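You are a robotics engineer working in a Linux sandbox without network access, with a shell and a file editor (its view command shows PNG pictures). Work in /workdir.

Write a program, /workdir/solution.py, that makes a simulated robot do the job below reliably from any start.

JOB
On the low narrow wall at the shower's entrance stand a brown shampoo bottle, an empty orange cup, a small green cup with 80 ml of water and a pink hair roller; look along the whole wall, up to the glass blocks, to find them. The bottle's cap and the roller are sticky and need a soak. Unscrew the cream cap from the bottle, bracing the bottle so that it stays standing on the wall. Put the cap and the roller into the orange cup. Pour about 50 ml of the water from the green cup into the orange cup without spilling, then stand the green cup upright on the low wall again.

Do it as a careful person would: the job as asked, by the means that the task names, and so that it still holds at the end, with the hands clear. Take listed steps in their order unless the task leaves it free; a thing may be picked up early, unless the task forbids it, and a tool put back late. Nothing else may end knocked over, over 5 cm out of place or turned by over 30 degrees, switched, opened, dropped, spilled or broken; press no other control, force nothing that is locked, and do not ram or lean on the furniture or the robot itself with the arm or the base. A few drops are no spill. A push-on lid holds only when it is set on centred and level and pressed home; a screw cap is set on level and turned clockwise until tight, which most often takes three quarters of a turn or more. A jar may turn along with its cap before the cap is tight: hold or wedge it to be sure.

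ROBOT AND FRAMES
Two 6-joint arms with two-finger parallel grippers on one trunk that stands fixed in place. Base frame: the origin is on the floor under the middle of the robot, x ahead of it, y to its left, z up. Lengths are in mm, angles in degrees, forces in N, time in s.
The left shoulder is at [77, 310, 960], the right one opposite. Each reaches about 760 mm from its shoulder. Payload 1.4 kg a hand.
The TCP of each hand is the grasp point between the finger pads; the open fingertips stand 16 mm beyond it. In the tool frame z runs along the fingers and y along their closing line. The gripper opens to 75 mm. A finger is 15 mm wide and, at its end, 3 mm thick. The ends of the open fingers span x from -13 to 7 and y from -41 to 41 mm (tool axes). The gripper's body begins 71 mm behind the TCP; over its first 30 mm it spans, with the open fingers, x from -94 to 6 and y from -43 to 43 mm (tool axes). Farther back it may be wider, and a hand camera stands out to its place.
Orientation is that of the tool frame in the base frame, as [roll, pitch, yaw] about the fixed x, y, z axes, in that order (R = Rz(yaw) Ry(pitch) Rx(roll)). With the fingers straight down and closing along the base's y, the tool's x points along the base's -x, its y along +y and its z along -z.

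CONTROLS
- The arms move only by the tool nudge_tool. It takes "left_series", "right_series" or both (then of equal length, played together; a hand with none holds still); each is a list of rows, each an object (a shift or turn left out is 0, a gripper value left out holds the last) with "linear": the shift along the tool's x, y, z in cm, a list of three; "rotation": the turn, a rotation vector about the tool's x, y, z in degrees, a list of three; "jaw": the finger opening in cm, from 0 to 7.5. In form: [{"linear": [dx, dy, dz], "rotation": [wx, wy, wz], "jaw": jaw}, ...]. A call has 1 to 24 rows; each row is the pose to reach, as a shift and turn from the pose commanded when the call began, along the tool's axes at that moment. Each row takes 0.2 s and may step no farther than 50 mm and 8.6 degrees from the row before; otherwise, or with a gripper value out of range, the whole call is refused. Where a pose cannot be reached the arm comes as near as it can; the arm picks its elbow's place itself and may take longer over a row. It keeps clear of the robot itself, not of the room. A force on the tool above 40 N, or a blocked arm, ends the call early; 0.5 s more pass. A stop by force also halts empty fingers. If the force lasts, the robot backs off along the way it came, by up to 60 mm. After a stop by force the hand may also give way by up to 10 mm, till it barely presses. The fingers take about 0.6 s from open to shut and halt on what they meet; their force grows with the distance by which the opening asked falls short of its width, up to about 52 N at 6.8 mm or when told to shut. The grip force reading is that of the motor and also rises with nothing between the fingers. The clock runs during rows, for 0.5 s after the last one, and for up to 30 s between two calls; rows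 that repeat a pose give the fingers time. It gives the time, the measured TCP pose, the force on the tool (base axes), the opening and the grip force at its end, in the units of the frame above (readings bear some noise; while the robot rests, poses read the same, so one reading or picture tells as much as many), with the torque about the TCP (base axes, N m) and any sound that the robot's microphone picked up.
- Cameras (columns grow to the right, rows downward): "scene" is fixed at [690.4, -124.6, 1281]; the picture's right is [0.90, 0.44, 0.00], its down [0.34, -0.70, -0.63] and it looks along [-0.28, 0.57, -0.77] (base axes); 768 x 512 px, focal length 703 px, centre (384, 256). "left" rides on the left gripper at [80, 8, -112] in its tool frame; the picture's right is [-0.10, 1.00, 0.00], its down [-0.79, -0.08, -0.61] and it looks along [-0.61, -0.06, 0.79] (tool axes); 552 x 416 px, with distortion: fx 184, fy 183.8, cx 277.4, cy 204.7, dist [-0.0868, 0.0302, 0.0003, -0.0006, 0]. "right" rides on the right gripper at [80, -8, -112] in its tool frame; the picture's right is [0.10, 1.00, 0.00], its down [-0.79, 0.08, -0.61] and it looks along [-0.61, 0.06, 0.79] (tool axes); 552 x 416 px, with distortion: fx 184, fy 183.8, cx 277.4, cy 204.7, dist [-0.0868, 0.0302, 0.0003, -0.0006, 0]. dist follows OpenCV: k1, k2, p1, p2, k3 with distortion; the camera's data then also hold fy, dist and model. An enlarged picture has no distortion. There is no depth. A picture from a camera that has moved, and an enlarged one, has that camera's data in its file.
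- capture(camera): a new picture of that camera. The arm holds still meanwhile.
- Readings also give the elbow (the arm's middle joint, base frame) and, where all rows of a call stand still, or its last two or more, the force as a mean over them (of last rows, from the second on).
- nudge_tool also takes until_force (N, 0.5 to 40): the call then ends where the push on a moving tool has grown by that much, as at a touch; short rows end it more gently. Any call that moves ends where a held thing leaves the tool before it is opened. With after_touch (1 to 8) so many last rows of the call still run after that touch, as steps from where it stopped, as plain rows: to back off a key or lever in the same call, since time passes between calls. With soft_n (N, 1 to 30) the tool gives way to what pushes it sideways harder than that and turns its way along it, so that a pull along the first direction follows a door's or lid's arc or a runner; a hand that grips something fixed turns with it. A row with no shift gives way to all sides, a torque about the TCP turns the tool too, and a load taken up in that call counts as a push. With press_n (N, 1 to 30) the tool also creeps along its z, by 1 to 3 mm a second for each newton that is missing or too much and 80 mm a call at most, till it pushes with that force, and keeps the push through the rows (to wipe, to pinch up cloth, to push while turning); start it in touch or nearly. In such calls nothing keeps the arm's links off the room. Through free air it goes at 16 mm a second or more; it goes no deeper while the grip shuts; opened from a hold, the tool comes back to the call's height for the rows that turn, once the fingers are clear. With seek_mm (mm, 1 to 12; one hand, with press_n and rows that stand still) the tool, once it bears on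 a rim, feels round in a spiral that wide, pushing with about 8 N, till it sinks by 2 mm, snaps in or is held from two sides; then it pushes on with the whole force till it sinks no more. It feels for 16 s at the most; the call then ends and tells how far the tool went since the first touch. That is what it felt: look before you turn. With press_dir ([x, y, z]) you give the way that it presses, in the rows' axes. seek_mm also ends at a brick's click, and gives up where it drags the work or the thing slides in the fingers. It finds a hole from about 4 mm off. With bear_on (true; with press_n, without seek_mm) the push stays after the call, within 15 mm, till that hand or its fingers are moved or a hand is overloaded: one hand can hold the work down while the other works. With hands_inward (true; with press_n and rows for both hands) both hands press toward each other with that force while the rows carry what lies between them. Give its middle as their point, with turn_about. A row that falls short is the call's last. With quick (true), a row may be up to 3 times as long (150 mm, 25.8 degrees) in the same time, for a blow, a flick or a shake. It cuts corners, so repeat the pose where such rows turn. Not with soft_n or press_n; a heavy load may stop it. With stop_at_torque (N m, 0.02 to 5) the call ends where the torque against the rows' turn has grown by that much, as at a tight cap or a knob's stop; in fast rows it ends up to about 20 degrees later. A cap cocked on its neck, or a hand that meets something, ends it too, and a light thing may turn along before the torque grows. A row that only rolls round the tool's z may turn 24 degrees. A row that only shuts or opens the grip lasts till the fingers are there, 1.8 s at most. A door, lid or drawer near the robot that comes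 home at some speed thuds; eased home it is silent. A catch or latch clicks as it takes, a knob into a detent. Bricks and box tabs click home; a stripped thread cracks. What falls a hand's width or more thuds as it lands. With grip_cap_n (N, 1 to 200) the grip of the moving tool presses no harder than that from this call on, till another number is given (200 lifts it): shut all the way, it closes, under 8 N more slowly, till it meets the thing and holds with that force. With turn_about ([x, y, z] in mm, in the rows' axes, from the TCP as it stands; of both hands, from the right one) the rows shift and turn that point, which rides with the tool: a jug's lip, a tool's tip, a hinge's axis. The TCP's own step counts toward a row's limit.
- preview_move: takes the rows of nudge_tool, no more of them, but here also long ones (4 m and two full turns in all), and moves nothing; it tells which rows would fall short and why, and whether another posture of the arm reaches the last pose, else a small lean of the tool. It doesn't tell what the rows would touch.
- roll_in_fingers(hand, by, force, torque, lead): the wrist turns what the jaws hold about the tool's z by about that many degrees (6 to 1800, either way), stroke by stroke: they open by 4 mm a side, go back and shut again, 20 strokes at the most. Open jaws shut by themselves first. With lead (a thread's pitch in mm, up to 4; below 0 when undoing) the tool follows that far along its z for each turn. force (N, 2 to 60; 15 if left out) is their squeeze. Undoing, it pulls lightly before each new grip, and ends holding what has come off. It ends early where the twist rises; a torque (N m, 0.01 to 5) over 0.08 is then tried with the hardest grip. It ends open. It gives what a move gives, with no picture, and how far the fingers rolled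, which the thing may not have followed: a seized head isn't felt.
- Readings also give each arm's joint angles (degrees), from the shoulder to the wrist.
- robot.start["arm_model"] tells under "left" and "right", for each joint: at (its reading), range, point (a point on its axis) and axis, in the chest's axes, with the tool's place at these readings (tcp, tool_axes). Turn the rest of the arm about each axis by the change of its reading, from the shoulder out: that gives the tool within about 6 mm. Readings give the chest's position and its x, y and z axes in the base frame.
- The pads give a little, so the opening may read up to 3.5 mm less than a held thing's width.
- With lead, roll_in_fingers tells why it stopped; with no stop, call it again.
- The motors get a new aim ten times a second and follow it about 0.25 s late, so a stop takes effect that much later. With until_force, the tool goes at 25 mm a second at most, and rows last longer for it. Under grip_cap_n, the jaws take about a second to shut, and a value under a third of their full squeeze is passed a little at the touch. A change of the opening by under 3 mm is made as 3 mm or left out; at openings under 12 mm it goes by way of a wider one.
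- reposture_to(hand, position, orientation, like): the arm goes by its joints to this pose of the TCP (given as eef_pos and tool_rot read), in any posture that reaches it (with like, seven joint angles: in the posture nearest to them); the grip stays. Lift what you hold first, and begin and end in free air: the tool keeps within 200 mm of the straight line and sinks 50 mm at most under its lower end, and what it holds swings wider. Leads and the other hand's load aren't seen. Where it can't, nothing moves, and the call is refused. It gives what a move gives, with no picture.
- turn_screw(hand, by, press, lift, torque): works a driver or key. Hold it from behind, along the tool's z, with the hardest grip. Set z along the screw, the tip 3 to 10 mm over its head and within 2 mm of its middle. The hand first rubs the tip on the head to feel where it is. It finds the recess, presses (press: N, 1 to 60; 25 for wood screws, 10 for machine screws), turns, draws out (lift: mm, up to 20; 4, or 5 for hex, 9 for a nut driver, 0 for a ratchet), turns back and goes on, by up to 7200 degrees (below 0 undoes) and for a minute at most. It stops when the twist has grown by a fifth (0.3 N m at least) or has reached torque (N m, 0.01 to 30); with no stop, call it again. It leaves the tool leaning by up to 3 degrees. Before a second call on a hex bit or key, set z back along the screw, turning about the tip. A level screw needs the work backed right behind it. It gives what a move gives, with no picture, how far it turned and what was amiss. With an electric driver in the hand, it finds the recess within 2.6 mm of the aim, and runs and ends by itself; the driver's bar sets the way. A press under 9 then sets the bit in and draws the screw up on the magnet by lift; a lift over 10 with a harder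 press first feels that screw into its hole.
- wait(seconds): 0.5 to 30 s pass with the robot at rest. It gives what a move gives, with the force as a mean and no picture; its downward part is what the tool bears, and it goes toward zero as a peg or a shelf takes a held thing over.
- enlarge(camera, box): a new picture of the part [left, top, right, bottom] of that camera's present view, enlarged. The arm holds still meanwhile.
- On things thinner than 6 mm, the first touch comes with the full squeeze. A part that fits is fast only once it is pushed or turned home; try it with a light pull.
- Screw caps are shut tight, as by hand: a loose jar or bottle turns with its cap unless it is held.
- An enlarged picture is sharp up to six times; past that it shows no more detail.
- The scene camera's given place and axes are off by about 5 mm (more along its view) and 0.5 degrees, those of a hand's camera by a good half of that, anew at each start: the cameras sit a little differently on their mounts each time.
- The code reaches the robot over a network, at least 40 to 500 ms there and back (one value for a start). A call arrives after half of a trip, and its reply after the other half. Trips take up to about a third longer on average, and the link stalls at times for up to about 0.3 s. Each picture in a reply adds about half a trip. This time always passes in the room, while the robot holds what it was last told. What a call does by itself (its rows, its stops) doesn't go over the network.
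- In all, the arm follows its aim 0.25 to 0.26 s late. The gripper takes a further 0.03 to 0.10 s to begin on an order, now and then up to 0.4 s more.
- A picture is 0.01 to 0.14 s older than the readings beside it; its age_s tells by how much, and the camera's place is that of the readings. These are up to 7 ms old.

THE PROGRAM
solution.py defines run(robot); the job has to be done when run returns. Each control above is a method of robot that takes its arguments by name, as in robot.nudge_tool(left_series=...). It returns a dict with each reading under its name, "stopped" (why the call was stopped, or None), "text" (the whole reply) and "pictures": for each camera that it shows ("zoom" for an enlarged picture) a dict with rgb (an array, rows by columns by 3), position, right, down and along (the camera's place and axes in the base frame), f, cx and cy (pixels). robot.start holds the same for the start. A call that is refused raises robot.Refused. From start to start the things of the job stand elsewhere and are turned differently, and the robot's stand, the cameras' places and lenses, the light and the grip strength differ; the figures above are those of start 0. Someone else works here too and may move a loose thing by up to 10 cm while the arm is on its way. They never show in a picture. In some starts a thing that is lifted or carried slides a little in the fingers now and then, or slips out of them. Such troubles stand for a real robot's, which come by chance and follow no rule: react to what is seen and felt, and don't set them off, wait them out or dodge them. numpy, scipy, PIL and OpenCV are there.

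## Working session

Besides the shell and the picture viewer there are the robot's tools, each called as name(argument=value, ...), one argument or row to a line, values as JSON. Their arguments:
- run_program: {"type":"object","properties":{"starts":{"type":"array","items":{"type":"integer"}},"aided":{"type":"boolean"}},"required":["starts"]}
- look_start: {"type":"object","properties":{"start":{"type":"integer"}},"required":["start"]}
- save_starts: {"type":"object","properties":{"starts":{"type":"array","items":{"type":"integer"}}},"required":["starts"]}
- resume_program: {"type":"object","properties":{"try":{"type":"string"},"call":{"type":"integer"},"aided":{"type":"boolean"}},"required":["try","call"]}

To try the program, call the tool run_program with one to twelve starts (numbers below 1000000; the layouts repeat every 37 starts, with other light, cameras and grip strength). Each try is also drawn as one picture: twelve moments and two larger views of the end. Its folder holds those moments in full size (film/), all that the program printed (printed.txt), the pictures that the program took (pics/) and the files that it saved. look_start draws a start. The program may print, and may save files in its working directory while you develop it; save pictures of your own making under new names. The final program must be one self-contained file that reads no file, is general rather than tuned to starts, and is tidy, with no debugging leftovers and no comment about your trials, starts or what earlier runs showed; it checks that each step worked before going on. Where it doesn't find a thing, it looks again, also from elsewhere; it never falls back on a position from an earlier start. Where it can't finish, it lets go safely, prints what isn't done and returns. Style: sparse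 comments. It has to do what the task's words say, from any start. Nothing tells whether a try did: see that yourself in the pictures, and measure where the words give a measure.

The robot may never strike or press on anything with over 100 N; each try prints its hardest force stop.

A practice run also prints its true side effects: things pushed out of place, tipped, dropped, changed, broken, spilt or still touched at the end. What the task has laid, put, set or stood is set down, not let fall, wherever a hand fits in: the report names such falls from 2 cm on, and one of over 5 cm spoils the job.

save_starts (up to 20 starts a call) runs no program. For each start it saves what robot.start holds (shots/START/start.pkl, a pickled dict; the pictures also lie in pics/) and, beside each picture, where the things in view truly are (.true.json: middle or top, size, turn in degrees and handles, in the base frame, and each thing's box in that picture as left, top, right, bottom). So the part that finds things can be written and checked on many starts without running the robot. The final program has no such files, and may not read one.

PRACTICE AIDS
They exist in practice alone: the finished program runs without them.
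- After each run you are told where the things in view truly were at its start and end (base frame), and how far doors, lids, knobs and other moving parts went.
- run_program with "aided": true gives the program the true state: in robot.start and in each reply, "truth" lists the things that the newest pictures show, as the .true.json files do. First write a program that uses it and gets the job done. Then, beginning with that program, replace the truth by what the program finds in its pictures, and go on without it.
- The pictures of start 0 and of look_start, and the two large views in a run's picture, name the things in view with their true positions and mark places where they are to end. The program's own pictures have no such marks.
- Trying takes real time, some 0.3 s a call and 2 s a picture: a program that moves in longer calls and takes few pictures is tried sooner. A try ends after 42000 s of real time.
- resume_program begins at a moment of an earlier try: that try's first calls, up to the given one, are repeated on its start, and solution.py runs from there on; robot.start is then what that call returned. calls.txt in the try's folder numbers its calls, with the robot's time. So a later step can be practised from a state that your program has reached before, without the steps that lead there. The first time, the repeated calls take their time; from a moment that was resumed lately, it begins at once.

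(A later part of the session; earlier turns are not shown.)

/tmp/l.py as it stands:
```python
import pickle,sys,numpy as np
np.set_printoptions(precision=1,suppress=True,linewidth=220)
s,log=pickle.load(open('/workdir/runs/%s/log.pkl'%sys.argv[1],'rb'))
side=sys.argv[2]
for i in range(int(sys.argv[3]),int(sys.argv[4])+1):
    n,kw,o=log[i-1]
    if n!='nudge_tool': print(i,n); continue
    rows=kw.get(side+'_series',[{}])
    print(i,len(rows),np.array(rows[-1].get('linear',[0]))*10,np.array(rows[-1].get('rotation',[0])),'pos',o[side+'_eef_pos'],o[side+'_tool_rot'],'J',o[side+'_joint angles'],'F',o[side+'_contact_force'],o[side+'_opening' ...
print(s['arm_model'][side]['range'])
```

```bash
cd /workdir/runs; for d in 04[1-9]_* 05*; do [ -f $d/trace.txt ] && { echo "$d $(grep -E ' pick ' $d/trace.txt | awk '{print $5":"$6}' | tr '\n' ' ') | $(grep -cE 'left the tool|slipped' $d/trace.txt)"; }; done; cd ../dev; cat geo.py | head -80; sed -n 1,60p fit.py
```

```text
041_start0 green:l58/100/90 roller:l37/240/90 orange:l66/0/90 bottle:l31/40/40 roller:l37/230/90 orange:l66/340/90 bottle:l41/67/90 green:l58/290/30 bottle:l68/-33/30 orange:l66/30/90 bottle:l68/38/30  | 0
041_start1 bottle:l31/10/90 roller:l37/220/74 orange:l66/330/90 green:l58/340/100  | 0
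041_start14 bottle:l31/320/110 bottle:l41/-103/120 roller:l37/240/74 green:l58/30/100  | 0
041_start17 orange:l66/310/90 bottle:l31/10/40 bottle:l41/76/50 roller:l37/0/74 green:l58/300/30  | 0
041_start20 green:r58/290/90 bottle:r31/50/40 bottle:r41/112/30 roller:r37/40/74 green:r58/0/90  | 0
041_start33 roller:r37/120/90 orange:r66/30/90 green:l58/340/40 bottle:r41/44/30 bottle:r41/-3/40 roller:r37/260/106 green:r58/80/90 green:r58/10/90 orange:r66/30/90  | 0
041_start34 green:l58/60/90 bottle:l31/230/130 bottle:l68/344/120 roller:l37/240/74 green:l58/250/40 green:l58/60/110 green:l58/50/110  | 0
041_start35 orange:l66/270/90 green:l58/10/90 bottle:l31/270/120 bottle:l68/346/120 roller:l37/240/74 green:l58/30/100  | 0
042_start14  | 0
043_start14  | 0
044_start41 roller:r37/310/90 orange:l66/310/90 green:l58/320/100 bottle:l31/0/90 bottle:l41/-107/90 roller:l37/260/74 green:l58/40/100 green:l58/50/90 orange:l66/310/90  | 0
044_start42 orange:l66/350/90 green:l58/340/90 bottle:l31/250/120 bottle:l41/253/120 roller:l37/0/74 green:l58/250/40 green:l58/70/90 orange:l66/310/90  | 0
044_start45 roller:l37/220/90 orange:l66/310/90 green:l58/330/100 bottle:l31/320/90 roller:l37/260/82 orange:l66/310/90 green:l58/340/110 bottle:l31/20/90 bottle:l41/-104/90 roller:l37/250/74 green:l58/30/100 green:l58/40/100 orange:l66/300/90  | 0
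044_start46  | 0
044_start47 orange:l66/280/90 green:l58/340/90 bottle:l31/270/110 bottle:l41/247/110 roller:l37/0/74 green:l58/50/110  | 0
044_start49 roller:l37/240/90 orange:l66/240/90 green:l58/330/100 bottle:l31/320/90 bottle:l68/342/110 roller:l37/270/74 green:l58/50/110 green:l58/60/90 orange:l66/270/90  | 0
044_start50 orange:r66/50/90 green:l58/340/90 bottle:l31/250/90 bottle:l41/271/90 roller:l37/230/74 green:l58/250/50  | 0
044_start52 orange:l66/330/90 green:l58/330/100 bottle:l31/290/90 bottle:l41/-110/90 roller:l37/0/74 green:l58/250/50 orange:l66/330/90  | 2
044_start56 orange:l66/330/90 green:l58/20/90 bottle:l31/320/110 bottle:l68/327/120 roller:l37/0/74 green:l58/250/50  | 2
044_start58 roller:r37/310/90 orange:l66/310/90 green:l58/340/90 bottle:l31/320/90 bottle:l41/-108/110 roller:l37/260/74 green:l58/50/100  | 0
044_start59 orange:l66/300/90 green:l58/340/110 bottle:l31/260/120 bottle:l41/-111/120 roller:l37/260/74 green:l58/50/120 green:l58/60/90 orange:l66/300/90  | 0
044_start76 orange:l66/300/90 green:l58/60/90 bottle:l31/300/130 bottle:l41/-114/130 roller:l37/250/74 green:l58/40/100 orange:l66/320/90  | 0
045_start52  | 0
050_start46 roller:l37h57/240/82 orange:l66h80/310/90 green:l57h39/20/90 bottle:l31h180/270/130 bottle:l41h132/250/130 roller:l37h57/270/74 green:l57h32/50/120 green:l57h39/60/90 orange:l66h80/300/90  | 0
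050_start52 roller:l37h57/220/90 orange:l66h80/310/90 green:l57h32/320/100 bottle:l31h180/280/90 bottle:l41h132/-112/90 roller:l37h57/260/74 green:l57h32/40/100  | 0
050_start60 bottle:l31h180/40/90 roller:l37h57/0/74 orange:l66h80/310/90 green:l57h32/210/120  | 0
050_start61 roller:l37h57/270/82 orange:l66h80/310/90 green:l57h39/340/90 bottle:l31h180/280/120 bottle:l41h132/-111/120 roller:l37h57/270/74 green:l57h32/50/110 green:l57h39/70/90 orange:l66h80/300/90  | 0
050_start62 orange:l66h80/10/90 green:l57h39/20/90 bottle:l31h180/320/100 bottle:l41h132/-114/120 roller:l37h57/220/74 green:l57h32/50/110  | 0
050_start64 orange:l66h80/330/90 green:l57h32/10/90 bottle:l31h180/0/90 bottle:l41h132/-107/90 roller:l37h57/0/74 green:l57h32/50/110  | 0
050_start65 bottle:l31h180/310/90 bottle:l41h132/261/110 roller:l37h57/250/74 green:l57h32/30/90  | 0
050_start67 orange:l66h80/300/90 green:l57h39/340/90 bottle:l31h180/330/90 bottle:l68h136/329/110 roller:l37h57/230/74 green:l57h32/40/100  | 0
050_start68 orange:l66h80/350/90 green:l57h39/340/90 bottle:l31h180/260/120 bottle:l41h132/-110/120 roller:l37h57/230/74 green:l57h32/250/50 green:l57h39/60/90 orange:l66h80/310/90  | 0
050_start69 green:l57h39/70/80 bottle:l31h180/0/90 bottle:l41h132/60/90 roller:l37h57/230/74 green:l57h32/40/100  | 0
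050_start70 roller:r37h57/120/90 orange:r66h80/30/90 green:l57h39/330/30 bottle:r41h132/44/30 bottle:r41h132/-5/40 roller:r37h57/40/74 green:r57h32/90/90 green:l57h39/280/40 orange:r66h80/30/90  | 0
050_start73 roller:l37h57/250/90 orange:l66h80/310/90 green:l57h39/330/100 bottle:l31h180/270/120 bottle:l68h136/342/120 roller:l37h57/280/74 green:l57h32/30/100 green:l57h39/50/90 orange:l66h80/300/90  | 0
051_start52 green:l57h32/40/100 green:l57h32/50/90  | 0
052_start52  | 0
053_start0 green:l57h39/0/70 roller:l37h57/240/90 orange:l66h80/0/90 bottle:l31h180/40/40 bottle:l31h180/350/60 bottle:l68h136/-32/30 roller:l37h57/230/74 green:l57h32/290/40  | 2
053_start14 bottle:l31h180/320/110 bottle:l41h132/257/120 roller:l37h57/240/74 green:l57h32/40/90  | 0
053_start17 orange:l66h80/310/90 bottle:l31h180/10/40  | 2
053_start18 bottle:l31h180/40/60 bottle:r41h132/-17/60 roller:r37h57/40/74 green:r57h32/320/90  | 0
053_start20 orange:r66h80/30/90 green:r57h39/290/90 bottle:r31h180/50/40 bottle:r41h132/105/30 roller:r37h57/100/74 green:r57h32/80/100 orange:r66h80/30/90  | 0
053_start52 roller:l37h57/220/90 orange:l66h80/310/90 green:l57h32/320/100 bottle:l31h180/290/90 bottle:l41h132/-107/90 roller:l37h57/260/74 green:l57h32/40/100 green:l57h32/50/90 orange:l66h80/300/90  | 0
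053_start70 roller:r37h57/50/74 orange:r66h80/30/90 green:l57h32/350/40 bottle:r41h132/47/30  | 0
053_start79 orange:l66h80/0/90 green:l57h39/340/90 bottle:l31h180/250/120 bottle:l41h132/246/120 roller:l37h57/0/74 green:l57h32/250/50 green:l57h39/60/90 orange:l66h80/310/90  | 0
053_start81 orange:l66h80/0/90 green:l57h39/340/90 bottle:l31h180/320/100 bottle:l68h136/336/110 roller:l37h57/0/74 green:l57h32/250/40 green:l57h39/60/90 orange:l66h80/50/90  | 0
053_start84 orange:l66h80/290/90 green:l57h32/330/90 bottle:l31h180/270/110 bottle:l41h132/249/110 roller:l37h57/260/74 green:l57h32/40/100  | 0
"""Unscrew the shampoo cap, put it and the hair roller into the orange cup, and pour 50 ml of water over them."""
import collections
import contextlib
import functools
import itertools

import cv2
import numpy as np
from scipy.spatial import ConvexHull, cKDTree
from scipy.spatial.transform import Rotation

UP = np.array([0.0, 0.0, 1.0])


class Trouble(Exception):
    """A step that could not be done."""


class NoWay(Trouble):
    """A goal that an arm has no clear way to."""


class Blocked(Trouble):
    """A move on which an arm has met something."""


@contextlib.contextmanager
def supposing(subject, **values):
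    before = {name: getattr(subject, name) for name in values}
    vars(subject).update(values)
    try:
        yield
    finally:
        vars(subject).update(before)


def unit(v):
    v = np.asarray(v, float)
    return v / np.linalg.norm(v, axis=-1, keepdims=True)


def turn(vector):
    return cv2.Rodrigues(np.radians(np.asarray(vector, float)))[0]


def turn_of(R):
    return Rotation.from_matrix(R).as_rotvec(degrees=True)


def upright(columns):
    u, _, vt = np.linalg.svd(np.column_stack(columns))
    return u @ vt


def bearing(v):
    return np.degrees(np.arctan2(v[1], v[0]))


def wrap(angle, period=360.0):
    return (angle + period / 2) % period - period / 2


def grid(*axes):
    return np.stack(np.meshgrid(*axes, indexing="ij"), -1).reshape(-1, len(axes)).astype(float)


def ramp(x, low, high):
    return np.clip((x - low) / (high - low), 0, 1)


def corner(*excess):
    """Signed distance to a solid from the distances to its faces."""
    return np.sqrt(sum(np.maximum(e, 0) ** 2 for e in excess)) + np.minimum(functools.reduce(np.maximum, excess), 0)


def box_distance(X, low, high):
    return corner(*(np.maximum(low[i] - X[..., i], X[..., i] - high[i]) for i in range(3)))
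Match = collections.namedtuple("Match", "share hits total")


def fit(view, things, leeway, others=(), camera=None, reaches=(8, 5, 3, 2, 2)):
    """Move the things, and the camera if its covariance is given, till the outlines lie on the edges.

    leeway holds for each thing how far it may shift (mm) and turn (degrees).
    Returns for each thing how much of its outline matches, and the camera's remaining covariance.
    """
    size = 6 * len(things) + 6
    prior = np.diag(np.r_[np.full(6, 1e8), 1 / np.maximum(np.ravel(leeway), 1e-4) ** 2])
    if camera is not None:
        prior[:6, :6] = np.linalg.inv(camera)
    moved = np.zeros(size)
    for reach in reaches:
        H, g, matches = prior.copy(), -prior @ moved, []
        for i, thing in enumerate(things):
            hits = total = 0
            scale = view.f / np.linalg.norm(thing.p + 40 * UP - view.p)
            for colour, X, normals in view.outline(thing, [*things, *others]):
                offset, found = view.edges(colour, X, normals, max(reach, reach * scale))
                d = (X - view.p) @ view.R
                slope = np.c_[normals, -(normals * d[:, :2]).sum(1) / d[:, 2]] * view.f / d[:, 2:] @ view.R.T
                J = np.zeros((len(X), size))
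                J[:, :6] = -np.c_[slope, np.radians(np.cross(X - view.p, slope))]
                J[:, 6 * i + 6:6 * i + 12] = np.c_[slope, np.radians(np.cross(X - thing.p, slope))]
                noise = 0.35 + 0.3 * scale
                w = found / (1 + (offset / (noise * reach / 1.5)) ** 2) / noise ** 2 / 3
                H += J.T @ (J * w[:, None])
                g += J.T @ (w * offset)
                hits, total = hits + int(np.sum(found & (np.abs(offset) < 2 * noise))), total + len(X)
            matches.append(Match(hits / max(total, 1), hits, total))
        step = np.linalg.solve(H, g)
        moved += step
        for body, change in zip([view, *things], step.reshape(-1, 6)):
            body.p, body.R = body.p + change[:3], turn(change[3:]) @ body.R
    return matches, np.linalg.inv(H)[:6, :6]


def sound(match):
    return match.share > 0.55 and match.hits >= 18 or match.share > 0.36 and match.hits >= 26


def refit(view, thing, leeway, others=(), reaches=(8, 5, 3, 2, 2), rim=False):
    """A fitted copy of a thing, and its match. Against the light the green cup shows only as a dark shape."""
    rim = rim and thing.name == "green" and (view.p - thing.p) @ thing.R[:, 2] > 85
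    fitted = Thing(thing.name, thing.p, thing.R, thing.parts + (GREEN_RIM if rim else []))
    (match,), _ = fit(view, [fitted], [leeway], others, reaches=reaches)
    if thing.name == "green" and not sound(match):
        shape = Thing(thing.name, thing.p, thing.R, [("dark", points) for _, points in thing.parts])
        (shape_match,), _ = fit(view, [shape], [leeway], others, reaches=reaches)
        if shape_match.share > 0.6:
            fitted, match = shape, shape_match
    return Thing(thing.name, fitted.p, fitted.R, thing.parts), match


def standing(thing, shift):
    return [shift, shift, 0, 0, 0, 3 * shift * (thing.name == "bottle")]
```

```bash
cd /workdir/runs; sed -n 49,75p 053_start17/trace.txt; sed -n 108,135p 053_start0/trace.txt; ls 053_start0; python3 /tmp/l.py 053_start0 left 188 204
```

```text
[84 131s cpu1.0]  set_down green[560, 327, 470] y125 t0 roller[387, 164, 470] y106 t0 bottle[628, 443, 521] y-147 t0 orange[489, 266, 488] y-137 t0
[85 134s cpu0.0] l jaw (52,) 52.0
[87 139s cpu0.0] l travel q [ 17.  64.  99. -35.  -7.   4.] err [0.05, 0.2, 0.06, 0.07, -0.27, -0.04]
[88 139s cpu0.2]  survey unseen  moved 
[89 139s] l look g0.00/0 r0.00/0 b0.74/78 o0.00/0 vague 2.0 jump [-0.6  1.7 -0.4  0.5 -0.1  0.2] things 0.0 0.0 0.3 0.0
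[91 142s cpu0.0] l travel q [ 17.  67.  97. -36.  -7.   4.] err [-0.02, -0.26, 0.07, 0.21, -0.11, 0.21]
[92 142s cpu0.2]  survey unseen  moved 
[94 144s cpu0.0] l line [590.4 440.5 655.4] miss [-0.1 -0.4 -0.7 -0.2  0.2 -0.1]
[95 144s] l look g1.00/13 r0.00/0 b0.73/81 o0.00/0 vague 1.7 jump [ 0.3 -0.2  0.8 -0.  -0.2  0.1] things 0.0 0.0 0.9 0.0
[96 147s cpu0.0] l line [612.8 443.6 636.1] miss [ 0.2  1.3  0.7  0.2 -0.2  0.5]
[97 147s] l look g0.00/0 r0.00/0 b0.72/79 o0.00/0 vague 1.5 jump [ 0.5 -0.2 -0.4  0.  -0.  -0.1] things 0.0 0.0 0.6 0.0
[100 152s cpu0.0] l line [631.2 447.5 620. ] miss [-0.5 -0.  -0.6  0.   0.2  0.1]
[101 152s] l look g0.00/0 r0.00/0 b0.62/70 o0.00/0 vague 1.4 jump [-0.3 -0.2 -0.2 -0.1 -0.  -0. ] things 0.0 0.0 0.9 0.0
[106 158s cpu0.0] l line [632.1 447.6 620. ] miss [-1.4  0.7 -0.8 -0.1  0.2  0.2]
[107 159s cpu0.0] l jaw (0, 45) 29.9
[112 165s cpu0.0] l line [628.6 448.1 623.3] miss [-2.4 -1.9 -3.6 -0.2  0.8 -0.1]
[113 165s] l look held 0.60/68 [133.7   0.3 116.2] [-43.9  -0.2 -36.9] g0.00/0 r0.00/0 o0.00/0 vague 1.9 jump [ 0.1  0.2  0.1  0.1 -0.   0. ] things 0.0 0.0 0.0
CK 113 after pick
[113 165s cpu1.6]  pick bottle l31h180/10/40 bottle[623, 442, 523] y-147 t1
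[114 170s cpu0.0] l line [626.2 446.5 723.8] miss [-2.5 -1.6 -2.4 -0.2  0.2 -0.1]
  !! 115 nudge_tool stopped in row 10 (left hand): the held thing left the tool; the commanded pose is now the measured one ['heard: thud, thud']
[115 173s cpu0.0] l back_off [595.5 407.7 736. ]
Blocked: the left arm was stopped: stopped in row 10 (left hand): the held thing left the tool; the commanded pose is now the measured one
[117 175s cpu0.2]  survey unseen  moved 
[118 177s cpu0.0] l jaw (60,) 60.3
[120 182s cpu0.0] l travel q [ 11.   9. 102.  69.  -2.   0.] err [-0.15, -0.45, -0.06, -0.55, -0.15, -0.18]
[121 182s cpu0.3]  survey unseen {'bottle'} moved 
[174 245s cpu0.2]  survey unseen  moved 
[175 245s] l look b1.00/107 g0.00/0 r0.00/0 o0.00/0 vague 1.6 jump [ 0.5  0.6  0.8  0.1 -0.1  0. ] things 1.0 0.0 0.0 0.0
[177 248s cpu0.0] l travel q [  9.  76.  74. -13.  22. -22.] err [-0.01, -0.2, 0.02, -0.41, 0.01, -0.08]
[178 248s cpu0.2]  survey unseen  moved 
[181 252s cpu0.0] l line [626.6 429.  655.4] miss [ 0.  -0.1 -0.4 -0.   0.1  0.1]
[182 252s] l look b0.98/110 g0.00/0 r0.00/0 o0.00/0 vague 1.5 jump [ 0.2  0.3  0.4  0.1 -0.1  0. ] things 0.5 0.0 0.0 0.0
[183 254s cpu0.0] l line [644.2 443.2 636.1] miss [ 0.3 -1.   0.3  0.3 -0.3 -0. ]
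[184 254s] l look b0.97/110 g0.00/0 r0.00/0 o0.00/0 vague 1.4 jump [ 0.1 -0.   0.   0.  -0.   0. ] things 0.3 0.0 0.0 0.0
[188 259s cpu0.0] l line [658.8 455.8 620. ] miss [ 0.3  0.3 -0.4  0.2  0.1  0. ]
[189 259s] l look b0.95/108 g0.00/0 r0.00/0 o0.00/0 vague 1.3 jump [-0.3  0.1 -0.3  0.   0.   0. ] things 0.7 0.0 0.0 0.0
[190 261s cpu0.0] l line [659.5 455.7 620. ] miss [-0.3  0.4 -0.5 -0.1  0.   0. ]
[191 263s cpu0.0] l jaw (0, 45) 29.7
[196 269s cpu0.0] l line [658.1 455.6 624.2] miss [ 0.3  1.1  1.2 -0.1 -0.3  0.1]
[197 269s] l look held 0.89/101 [137.8  -0.2 115.7] [-44.1  -0.2 -36.5] g0.00/0 r0.00/0 o0.00/0 vague 1.8 jump [ 0.2  0.1  0.1  0.  -0.  -0. ] things 0.0 0.0 0.0
CK 197 after pick
[197 269s cpu1.6]  pick bottle l31h180/40/40 bottle[654, 463, 527] y-44 t0
[198 272s cpu0.0] l line [658.5 456.8 694.5] miss [-0.3 -0.9  1.6  0.1  0.  -0.1]
  !! 199 nudge_tool stopped in row 17 (left hand): the held thing left the tool; the commanded pose is now the measured one []
[199 277s cpu0.0] l back_off [614.3 403.2 717.4]
Blocked: the left arm was stopped: stopped in row 17 (left hand): the held thing left the tool; the commanded pose is now the measured one
[201 279s cpu0.2]  survey unseen  moved 
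[202 281s cpu0.0] l jaw (60,) 60.1
[204 287s cpu0.0] l travel q [12. 12. 98. 72. -2.  0.] err [-0.06, -0.13, 0.52, -0.17, -0.17, 0.11]
[205 287s cpu0.5]  survey unseen  moved 
[205 287s cpu1.2]  recover green[521, 294, 470] y142 t0 roller[369, 142, 470] y25 t0 orange[417, 185, 488] y-46 t0 bottle[605, 414, 521] y-55 t0
[206 294s cpu0.0] l jaw (52,) 51.9
[209 301s cpu0.0] l travel q [ 16.  70.  70.  14. -14.  21.] err [0.26, -0.02, -0.47, 0.57, 0.08, 0.23]
[210 301s cpu0.2]  survey unseen  moved 
calls.txt
ck106.pkl
ck124.pkl
ck150.pkl
ck170.pkl
ck197.pkl
ck241.pkl
ck259.pkl
ck290.pkl
ck35.pkl
ck363.pkl
ck389.pkl
ck423.pkl
ck447.pkl
ck474.pkl
ck492.pkl
ck532.pkl
ck564.pkl
ck60.pkl
ck77.pkl
film.png
printed.txt
solution.py
trace.txt
views.pklTraceback (most recent call last):
  File "/tmp/l.py", line 3, in <module>
    s,log=pickle.load(open('/workdir/runs/%s/log.pkl'%sys.argv[1],'rb'))
                      ~~~~^^^^^^^^^^^^^^^^^^^^^^^^^^^^^^^^^^^^^^^^^^^^^
FileNotFoundError: [Errno 2] No such file or directory: '/workdir/runs/053_start0/log.pkl'
```

View /workdir/runs/053_start17/film.png

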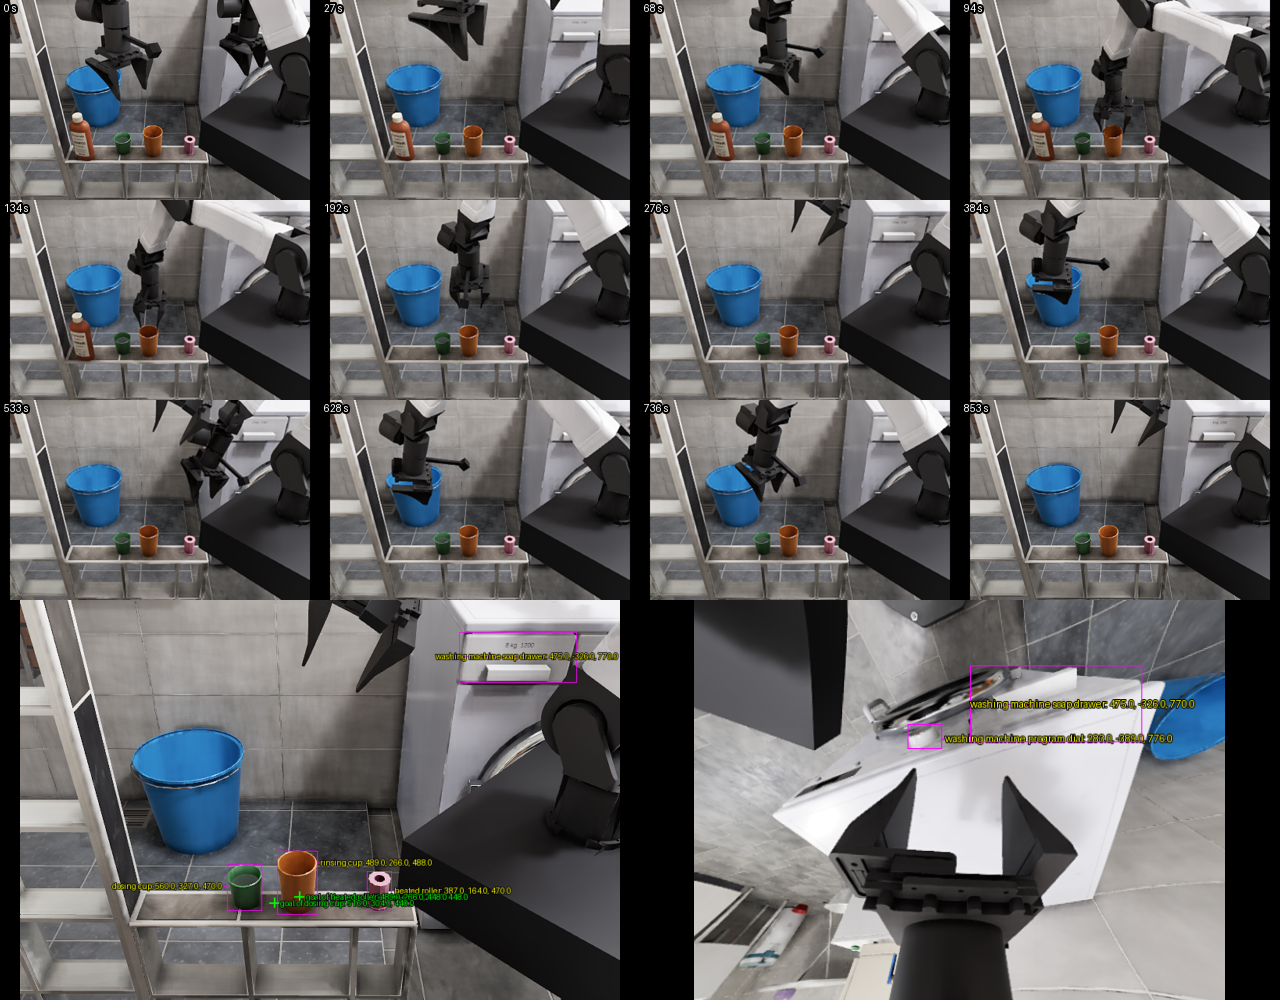

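```bash
cd /workdir/runs; diff 050_start70/solution.py 053_start70/solution.py | head -220
```

```text
22a23,26
> class Blocked(Trouble):
>     """A move on which an arm has met something."""
> 
> 
348c352
< def refit(view, thing, leeway, others=(), reaches=(8, 5, 3, 2, 2), extra=()):
---
> def refit(view, thing, leeway, others=(), reaches=(8, 5, 3, 2, 2), rim=False):
350c354,355
<     fitted = Thing(thing.name, thing.p, thing.R, [*thing.parts, *extra])
---
>     rim = rim and thing.name == "green" and (view.p - thing.p) @ thing.R[:, 2] > 85
>     fitted = Thing(thing.name, thing.p, thing.R, thing.parts + (GREEN_RIM if rim else []))
380,381c385,386
< def find(view, model, spots, others=()):
<     """The best match for a thing among the spots, or None."""
---
> def find(view, model, spots, others, least=0.5):
>     """The best match for a thing among the spots, or None if it has no more than that share of its outline."""
383c388
<     best, best_share = None, 0.5
---
>     best, best_share = None, least
676,677c681
<         """Look for a thing all along the wall."""
<         spots = self.spot(*grid(np.arange(-248, 232, 4), np.arange(-32, 33, 4)).T)
---
>         """Look for a thing all along the wall, wherever no other thing stands."""
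679c683,687
<         thing = find(view, known or Thing(name, UP), spots, [t for t in self.things.values() if t is not known])
---
>         others = [thing for thing in self.things.values() if thing is not known]
>         spots = self.spot(*grid(np.arange(-248, 232, 4), np.arange(-32, 33, 4)).T)
>         vacant = lambda X: np.all([np.linalg.norm(X - other.p, axis=-1) > 36 for other in others], 0)
>         least = 0.7 if known and not all(arm.parked for arm in self.arms) else 0.5
>         thing = find(view, known or Thing(name, UP), spots[vacant(spots)] if others else spots, others, least)
682c690
<         return thing if thing and abs(self.local(thing.p)[1]) < 42 else None
---
>         return thing if thing and abs(self.local(thing.p)[1]) < 42 and vacant(thing.p) else None
767c775
<         self.mount, self.droop, self.slack = np.zeros(3), np.zeros(6), 0.0
---
>         self.mount, self.droop, self.empty_droop, self.slack = np.zeros(3), np.zeros(6), np.zeros(6), 0.0
769c777
<         self.load, self.push, self.width, self.way_out, self.parked = 0.0, 0.0, 0.0, None, False
---
>         self.load, self.width, self.way_out, self.parked = 0.0, 0.0, None, False
771c779
<         self.order, self.adrift = self.chain.forward(self.q)[:2], False
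---
>         self.order, self.trail, self.adrift = self.chain.forward(self.q)[:2], self.q[None], False
838d845
<         rim = GREEN_RIM if held.name == "green" and (view.p - held.p) @ held.R[:, 2] > 85 else []
840c847
<             thing, match = refit(view, held.moved(held.p + slide * down), leeway * HELD_LEEWAY, extra=rim)
---
>             thing, match = refit(view, held.moved(held.p + slide * down), leeway * HELD_LEEWAY, rim=True)
891c898
<             thing, matches[name] = refit(view, known, standing(known, 2), room.things.values(), (5, 3, 2, 2))
---
>             thing, matches[name] = refit(view, known, standing(known, 2), room.things.values(), (5, 3, 2, 2), rim=True)
950c957
<                 arm.order, arm.droop, arm.push, arm.adrift = arm.chain.forward(arm.q)[:2], np.zeros(6), 0.0, False
---
>                 arm.order, arm.droop, arm.adrift = arm.chain.forward(arm.q)[:2], np.zeros(6), False
952c959
<             raise Trouble(f"the {self.side} arm was stopped: {reply['stopped']}")
---
>             raise Blocked(f"the {self.side} arm was stopped: {reply['stopped']}")
990c997,998
<         self.command(np.array(orders))
---
>         self.trail = np.vstack([self.chain.inverse(*self.order), orders])
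>         self.command(self.trail[1:])
1012,1014c1020,1033
<             self.send(goals)
<             if np.abs(goals[-1] - self.q).max() > 7:
<                 raise Trouble(f"something holds the {self.side} arm back")
---
>             try:
>                 self.send(goals)
>                 miss = np.linalg.norm(self.place(goals[-1])[0] - self.place()[0])
>                 if miss > 22 or np.abs(goals[-1] - self.q).max() > 7:
>                     raise Blocked(f"something holds the {self.side} arm back")
>             except Blocked:
>                 self.back_off()
>                 raise
> 
>     def back_off(self):
>         """Go back along the last call's way, unless what ended that call was the loss of the held thing."""
>         if not self.held or self.grips():
>             reached = np.abs(self.trail - self.chain.inverse(*self.order)).sum(1).argmin()
>             self.command(self.trail[reached::-1][:24])
1054,1056c1073,1078
<     def bear_down(self, force):
<         more, self.push = force - self.push, force
<         self.strain(self.give(more))
---
>     def relax(self):
>         """Neither press nor bear, so that the hand stays where it is when the fingers open."""
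>         if self.adrift:
>             self.anchor()
>         with contextlib.suppress(Trouble):
>             self.command(np.linspace(self.chain.inverse(*self.order), self.q + self.empty_droop, 9)[1:])
1499c1521
<         self.homes, self.full, self.upset, self.missed = {}, None, False, None
---
>         self.homes, self.full, self.upset, self.missed = {}, None, False, set()
1597a1620,1637
>     def look_at(self, arm, name):
>         """Look with a hand's camera. A thing that should show and doesn't has to be found anew first."""
>         match = arm.look()[1][name]
>         if not sound(match) and match.total > 40 and name not in self.missed and name not in self.watch():
>             self.missed.add(name)
>             raise Trouble(f"the {name} does not show where it was")
> 
>     def look_for(self, arm, names):
>         """Look with a hand's camera, also for things that don't show where they were; returns those that are seen."""
>         view, matches = arm.look()
>         seen = {name for name, match in matches.items() if sound(match)}
>         for name in sorted(set(names) - seen):
>             thing = self.room.search(view, name)
>             if thing:
>                 self.room.things[name] = thing
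>                 seen.add(name)
>         return seen
> 
1608,1612c1648
<                 view, matches = arm.look()
<                 missing -= {name for name, match in matches.items() if sound(match)}
<                 found = {name: self.room.search(view, name) for name in missing}
<                 self.room.things.update((name, thing) for name, thing in found.items() if thing)
<                 missing = {name for name, thing in found.items() if not thing}
---
>                 missing -= self.look_for(arm, missing)
1636,1641c1672,1674
<             match = arm.look()[1][name]
<             missed = not sound(match) and match.total > 40 and name != self.missed and name not in self.watch()
<             if missed or np.linalg.norm(self.room.things[name].p - planned) > 9:
<                 self.missed = name
<                 raise Trouble(f"the {name} does not show where it was")
<         self.missed = None
---
>             self.look_at(arm, name)
>             if np.linalg.norm(self.room.things[name].p - planned) > 9:
>                 raise Trouble(f"the {name} is not where it was")
1642a1676
>         arm.empty_droop = arm.droop
1645,1646d1678
<         if arm.push:
<             arm.bear_down(0)
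1653a1686
>         arm.relax()
1724c1757,1758
<         holder.bear_down(next((force for force in (PRESS, 3.5, 2.5) if holder.ease(order + holder.give(force)) > 2.5), 1.5))
---
>         push = next((force for force in (PRESS, 3.5, 2.5) if holder.ease(order + holder.give(force)) > 2.5), 1.5)
>         holder.strain(holder.give(push))
1785c1819
<             arm.look()
---
>             self.look_at(arm, "orange")
1821c1855
<         self.find(["green"])
---
>         self.find(["green", "orange"])
1846c1880
<         arm.look()
---
>         self.look_at(arm, "orange")
1850c1884
<             arm.look()
---
>             self.look_at(arm, "orange")
1915c1949
<                 arm.look()
---
>                 self.look_for(arm, self.missed & self.room.things.keys())
1926,1928c1960
<             if not any(arm.held for arm in self.arms):
<                 with contextlib.suppress(Trouble):
<                     self.find(sorted({*self.room.things, *self.homes, "green"}))
---
>             self.find(sorted({*self.room.things, *self.homes, "green"}))
1937a1970
>                 self.missed.clear()
1958c1991
<     job.upset = False
---
>     job.homes.clear()
2005a2039,2044
> _s=Arm.send
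> def send(self,goals):
>     _s(self,goals); m=self.place()[0]-self.place(goals[-1])[0]
>     if np.linalg.norm(m)>11 and sys._getframe(1).f_code.co_name=='follow': print(f'[{len(SPY.log)}] MISS',m)
> Arm.send=send
> trace(Arm,'back_off',lambda s,o:s.place()[0])
```

```bash
cd /workdir/runs; for r in 041_start0 041_start17 050_start70 041_start33 053_start20; do echo == $r; grep -m1 -B4 -A9 "pick bottle" $r/trace.txt | cut -c1-210; done; ls -la */log.pkl | awk '{print $5,$9}' | tail -30; grep -B6 -A3 "left the tool" 044_start52/trace.txt 044_start56/trace.txt | cut -c1-220
```

```text
== 041_start0
[203 281s cpu0.0] l jaw (0, 45) 29.7
[208 287s cpu0.0] l line [660.5 456.8 626.7] miss [-1.2 -1.  -2.  -0.2  0.6 -0.1]
[209 287s] l look held 0.95/104 [141.8   1.  114.6] [-44.4  -0.4 -36.3] g0.00/0 r0.00/0 o0.00/0 vague 1.8 jump [ 0.2  0.1  0.2  0.  -0.1 -0. ] things 0.0 0.0 0.0
CK 209 after pick
[209 287s cpu1.8]  pick bottle l31/40/40 bottle[651, 461, 524] y-45 t1
[210 290s cpu0.0] l line [659.5 455.9 693.8] miss [ 2.8 -1.4 -0.5 -0.  -0.  -0.2]
[214 305s] l look held 0.82/90 [143.1   1.3 113.5] [-44.7  -0.4 -35.9] g1.00/10 r0.00/0 o0.93/26 vague 1.8 jump [ 0.2 -0.1  0.4  0.1 -0.1 -0.1] things 0.0 0.0 0.0
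[217 312s cpu0.0] l line [459.1 248.1 628.6] miss [-0.1 -0.3 -0.1 -0.2 -0.   0.2]
[218 312s] l look held 0.82/90 [143.2   1.7 113.4] [-44.7  -0.5 -35.9] g0.75/30 r0.73/36 o0.92/59 vague 1.2 jump [-0.6  0.2  0.9  0.  -0.  -0.2] things 0.0 0.6 0.9
[219 313s cpu0.0] l line [459.2 247.8 628.6] miss [ 0.9  0.   0.8  0.3 -0.3 -0.1]
[221 316s cpu0.0] l line [459.2 247.8 624.6] miss [-0.1 -0.  -0.3  0.   0.1  0. ]
[222 317s cpu0.0] l line [459.2 247.8 620.6] miss [ 2.9 -0.2  2.2 -0.3 -0.6 -0.3]
[223 319s cpu0.0] l jaw (52,) 51.7
[226 322s] l look g0.78/28 r0.73/37 o0.93/63 b0.92/95 vague 1.0 jump [-0.6  0.2 -1.   0.1  0.1  0.1] things 0.0 0.4 0.2 1.2
== 041_start17
[104 150s cpu0.0] l jaw (0, 45) 29.4
[109 156s cpu0.0] l line [630.8 447.7 623.3] miss [-2.6 -1.2 -2.8 -0.2  0.6 -0.1]
[110 156s] l look held 0.62/70 [135.4   0.2 114.5] [-43.9  -0.1 -36.8] g0.00/0 r0.00/0 o0.00/0 vague 1.9 jump [ 0.2  0.2  0.2  0.1 -0.1 -0. ] things 0.0 0.0 0.0
CK 110 after pick
[110 156s cpu1.6]  pick bottle l31/10/40 bottle[623, 442, 523] y-147 t1
[111 160s cpu0.0] l line [628.4 446.7 724.7] miss [-2.2 -1.  -2.3 -0.1  0.6  0.1]
[115 173s] l look held 0.59/67 [136.1   0.1 113.9] [-44.1  -0.1 -36.6] g0.00/0 r0.00/0 o0.00/0 vague 2.9 jump [ 0.3  2.3  1.7  0.5 -0.7 -0.1] things 0.0 0.0 0.0
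[118 181s cpu0.0] l line [420.1 224.1 623.5] miss [ 0.8 -1.   0.6  0.3 -0.3 -0.1]
[119 181s] l look held 0.50/57 [136.1   0.2 113.8] [-44.1  -0.1 -36.6] g0.00/0 r0.00/0 o1.00/21 vague 2.2 jump [ 0.4 -0.2  0.3  0.1 -0.1 -0. ] things 0.0 0.0 0.0
[123 186s cpu0.0] l line [420.2 224.2 623.4] miss [ 0.5  0.2 -0.3 -0.2  0.2  0.3]
[124 187s cpu0.0] l line [420.2 224.2 619.4] miss [ 0.1  0.1  0.1 -0.   0.  -0.1]
[125 189s cpu0.0] l line [420.2 224.2 615.4] miss [ 1.2 -0.9  1.8 -0.2 -0.3  0.2]
[126 190s cpu0.0] l jaw (52,) 51.5
[129 194s] l look g0.00/0 r0.86/6 o1.00/31 b0.54/57 vague 1.6 jump [-0.3 -0.3 -0.3  0.   0.2 -0. ] things 0.0 0.0 0.5 0.6
== 050_start70
[202 310s cpu0.0] r jaw (0, 25) 39.1
[207 316s cpu0.0] r line [542.   75.5 577.9] miss [-1.2  0.4 -0.5 -0.  -0.   0. ]
[208 316s] r look held 0.57/71 [112.5   0.3  69.4] [-49.7  -0.8 -28.5] r0.00/0 o0.00/0 g0.00/0 vague 2.0 jump [ 0.5  0.1  0.4  0.1 -0.1 -0.2] things 0.0 0.0 0.0
CK 208 after pick
[208 316s cpu1.8]  pick bottle r41h132/44/30 bottle[547, 75, 526] y-134 t1
[212 329s] r look held 0.58/72 [110.9   0.6  69.1] [-49.2  -0.7 -29.4] r0.00/0 o0.00/0 g0.73/33 vague 1.5 jump [ 0.8  0.9  1.  -0.  -0.  -0.1] things 0.0 0.0 3.1
[214 332s cpu0.0] r line [460.2 -15.3 576.7] miss [ 0.6  0.8  0.6  0.2 -0.2  0.1]
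[215 332s] r look held 0.59/76 [107.4   0.8  67.7] [-48.9  -0.9 -29.8] r0.00/0 o0.17/1 g0.63/31 vague 1.4 jump [ 0.2  0.2  1.1  0.  -0.1 -0.1] things 0.0 0.0 0.8
[220 339s cpu0.0] r line [460.7 -15.3 573. ] miss [ 1.4  2.4  1.7  0.6 -0.7 -0.4]
[225 345s cpu0.0] r line [460.7 -15.3 569. ] miss [ 3.8  2.3  4.2  0.3 -1.   0.1]
[226 347s cpu0.0] r line [460.7 -15.3 565. ] miss [ 7.6  2.8  8.   0.1 -1.7 -0.7]
[227 348s cpu0.0] r jaw (60,) 60.0
[230 352s] r look r0.00/0 o0.98/49 g0.41/41 b0.67/81 vague 1.1 jump [ 2.  -1.  -1.9 -0.2  0.2 -0. ] things 0.0 3.5 2.9 1.5
CK 231 after set_down
== 041_start33
[213 309s cpu0.0] r jaw (0, 25) 38.9
[218 314s cpu0.0] r line [552.1  69.2 576.9] miss [-0.   0.1 -0.1 -0.   0.1 -0.2]
[219 314s] r look held 0.57/70 [112.2  -1.4  67.2] [-49.7  -0.1 -28.5] r0.00/0 o0.00/0 g0.00/0 vague 2.0 jump [ 0.6  0.6  0.9  0.2 -0.2 -0. ] things 0.0 0.0 0.0
CK 219 after pick
[219 314s cpu2.4]  pick bottle r41/44/30 bottle[547, 76, 527] y-134 t0
[223 327s] r look held 0.61/75 [112.   -1.7  67.7] [-49.5  -0.1 -28.9] r0.00/0 o0.40/4 g0.55/24 vague 1.5 jump [ 0.9  0.7  4.4 -0.2 -0.1 -0.1] things 0.0 0.0 0.0
[225 329s cpu0.0] r line [459.1 -29.6 576.9] miss [-0.4  1.   0.3  0.1 -0.1  0. ]
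[226 329s] r look held 0.62/76 [111.7  -1.7  67.6] [-49.4  -0.  -29.1] r0.00/0 o0.33/4 g0.62/31 vague 1.4 jump [ 0.2  1.6  1.8  0.1 -0.1 -0. ] things 0.0 0.0 2.8
[231 335s cpu0.0] r line [459.5 -29.9 576.5] miss [ 2.5  2.3  2.   0.4 -0.5  0. ]
[236 341s cpu0.0] r line [459.5 -29.9 572.5] miss [ 3.7  2.5  4.1  0.4 -1.  -0.1]
[237 343s cpu0.0] r line [459.5 -29.9 568.5] miss [ 4.8  3.5  7.6  0.1 -1.1 -0.6]
[238 344s cpu0.0] r jaw (60,) 59.9
[241 347s] r look r0.63/12 o0.99/70 g0.64/61 b0.66/80 vague 1.2 jump [ 1.1 -2.  -2.8 -0.3  0.3 -0. ] things 0.0 1.5 1.3 2.3
CK 242 after set_down
== 053_start20
[148 228s cpu0.0] r jaw (0, 45) 29.1
[153 234s cpu0.0] r line [544.1   8.5 625. ] miss [-0.6  0.8  0.2 -0.1  0.2  0.2]
[154 234s] r look held 0.95/106 [136.2   3.6 118.5] [-43.   -1.  -37.9] r0.00/0 o0.00/0 g0.00/0 vague 1.8 jump [ 0.3  0.6  0.5  0.2 -0.1  0.1] things 0.0 0.0 0.0
CK 154 after pick
[154 234s cpu1.6]  pick bottle r31h180/50/40 bottle[535, 9, 527] y52 t1
[157 245s] r look held 0.85/94 [136.3   3.5 118.6] [-42.9  -1.1 -38. ] r0.00/0 o1.00/4 g1.00/28 vague 2.1 jump [-1.   0.7  0.6  0.3  0.3  0.1] things 0.0 0.0 0.0
[159 248s cpu0.0] r line [418.9 -69.6 626.7] miss [-0.7  0.2 -0.7 -0.1 -0.2  0.1]
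[160 248s] r look held 0.86/96 [136.4   3.5 118.3] [-42.9  -1.  -38. ] r0.00/0 o1.00/4 g1.00/30 vague 1.8 jump [0.6 0.3 0.1 0.1 0.  0.1] things 0.0 0.0 0.0
[161 250s cpu0.0] r line [419.  -69.2 626.5] miss [-0.4 -0.5  0.3 -0.1  0.1 -0. ]
[163 252s cpu0.0] r line [419.  -69.2 622.5] miss [-0.7  0.2  0.5 -0.2  0.3  0.1]
[164 254s cpu0.0] r line [419.  -69.2 618.5] miss [ 2.6  1.6  2.2  0.2 -0.4 -0.1]
[166 258s cpu0.0] r jaw (52,) 52.1
[169 261s] r look r0.00/0 o1.00/27 g1.00/60 b0.87/94 vague 1.2 jump [ 0.4 -0.3  1.1 -0.1 -0.   0. ] things 0.0 0.0 1.9 3.6
CK 170 after set_down
5416655 017_start16/log.pkl
4068908 018_start16/log.pkl
4110443 019_start16/log.pkl
1512498 020_start16/log.pkl
1649929 021_start16/log.pkl
4157626 022_start16/log.pkl
1673861 023_start16/log.pkl
12292804 024_start21/log.pkl
12231085 024_start3/log.pkl
9466804 024_start8/log.pkl
899077 025_start16/log.pkl
943228 026_start16/log.pkl
1513983 027_start16/log.pkl
4081350 028_start16/log.pkl
1501940 029_start16/log.pkl
2453191 030_start16/log.pkl
31890597 031_start1/log.pkl
29822069 031_start29/log.pkl
3305393 032_start29/log.pkl
712178 033_start3/log.pkl
717024 034_start3/log.pkl
3676418 036_start3/log.pkl
3724552 037_start16/log.pkl
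2645005 039_start0/log.pkl
1468917 042_start14/log.pkl
5569795 043_start14/log.pkl
16815566 044_start46/log.pkl
704655 045_start52/log.pkl
17833872 052_start52/log.pkl
40155484 053_start70/log.pkl
044_start52/trace.txt-[424 664s cpu0.0] l line [366.6 131.7 486. ] miss [-0.6  0.4 -0.5 -0.   0.2  0.2]
044_start52/trace.txt-[425 667s cpu0.0] l jaw (0, 20) 57.4
044_start52/trace.txt-[427 670s cpu0.0] l line [365.9 132.4 491.4] miss [-1.   0.3  0.2  0.1  0.3  0.1]
044_start52/trace.txt-[428 670s] l look held 0.95/94 [30.   0.7 35.1] [-35.6   0.  -44.9] o0.86/19 b0.00/0 vague 1.3 jump [-0.1 -0.5 -0.5 -0.1  0.  -0. ] things 0.0 0.0
044_start52/trace.txt-CK 428 after pick
044_start52/trace.txt-[428 670s cpu2.0]  pick green l58/250/50 green[360, 130, 476] y77 t0
044_start52/trace.txt:  !! 430 nudge_tool stopped in row 8 (left hand): the held thing left the tool; the commanded pose is now the measured one ['heard: thud, thud']
044_start52/trace.txt:Trouble: the left arm was stopped: stopped in row 8 (left hand): the held thing left the tool; the commanded pose is now the measured one
044_start52/trace.txt-[432 675s cpu0.2]  survey unseen  moved 
044_start52/trace.txt-[433 677s cpu0.0] l jaw (60,) 59.4
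044_start52/trace.txt-[436 686s cpu0.0] l travel q [ -3. -17. 126.  72.   0.  49.] err [0.2, -0.87, 0.24, -0.09, -0.15, 0.08]
--
044_start56/trace.txt-[336 543s] l look held 1.00/76 [-66.   -0.  121.7] [ 27.9  -0.2 -50.1] r1.00/20 o0.00/0 g0.89/8 vague 1.4 jump [-0.3  0.3 -0.1  0.   0.1  0.1] things 0.0 0.0 0.0
044_start56/trace.txt-CK 336 after pick
044_start56/trace.txt-[336 543s cpu1.5]  pick bottle l68/327/120 bottle[335, 232, 527] y-118 t1
044_start56/trace.txt-[339 553s] l look held 0.96/67 [-72.2  -0.  130.7] [ 27.8   0.  -50.1] r0.00/0 o0.00/0 g0.00/0 vague 2.0 jump [ 0.7  0.5  0.7  0.3 -0.2 -0.1] things 0.0 0.0 0.0
044_start56/trace.txt-[342 558s cpu0.0] l line [354.6 350.9 595.4] miss [-0.7  0.9 -0.4  0.2  0.2  0.2]
044_start56/trace.txt-[343 558s] l look held 0.85/55 [-81.4  -0.  137.3] [ 27.3  -0.1 -50.4] r0.00/0 o0.00/0 g0.00/0 vague 2.2 jump [ 0.5  0.2  0.2  0.1 -0.2 -0. ] things 0.0 0.0 0.0
044_start56/trace.txt:  !! 344 nudge_tool stopped in row 5 (left hand): the held thing left the tool; the commanded pose is now the measured one []
044_start56/trace.txt:Trouble: the left arm was stopped: stopped in row 5 (left hand): the held thing left the tool; the commanded pose is now the measured one
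044_start56/trace.txt-[346 562s cpu0.2]  survey unseen  moved 
044_start56/trace.txt-[347 565s cpu0.0] l jaw (75,) 74.7
044_start56/trace.txt-[352 575s cpu0.0] l travel q [ -6. -36. 126.  59.   8.  45.] err [0.1, -0.56, 0.25, 0.07, -0.58, -0.58]
```

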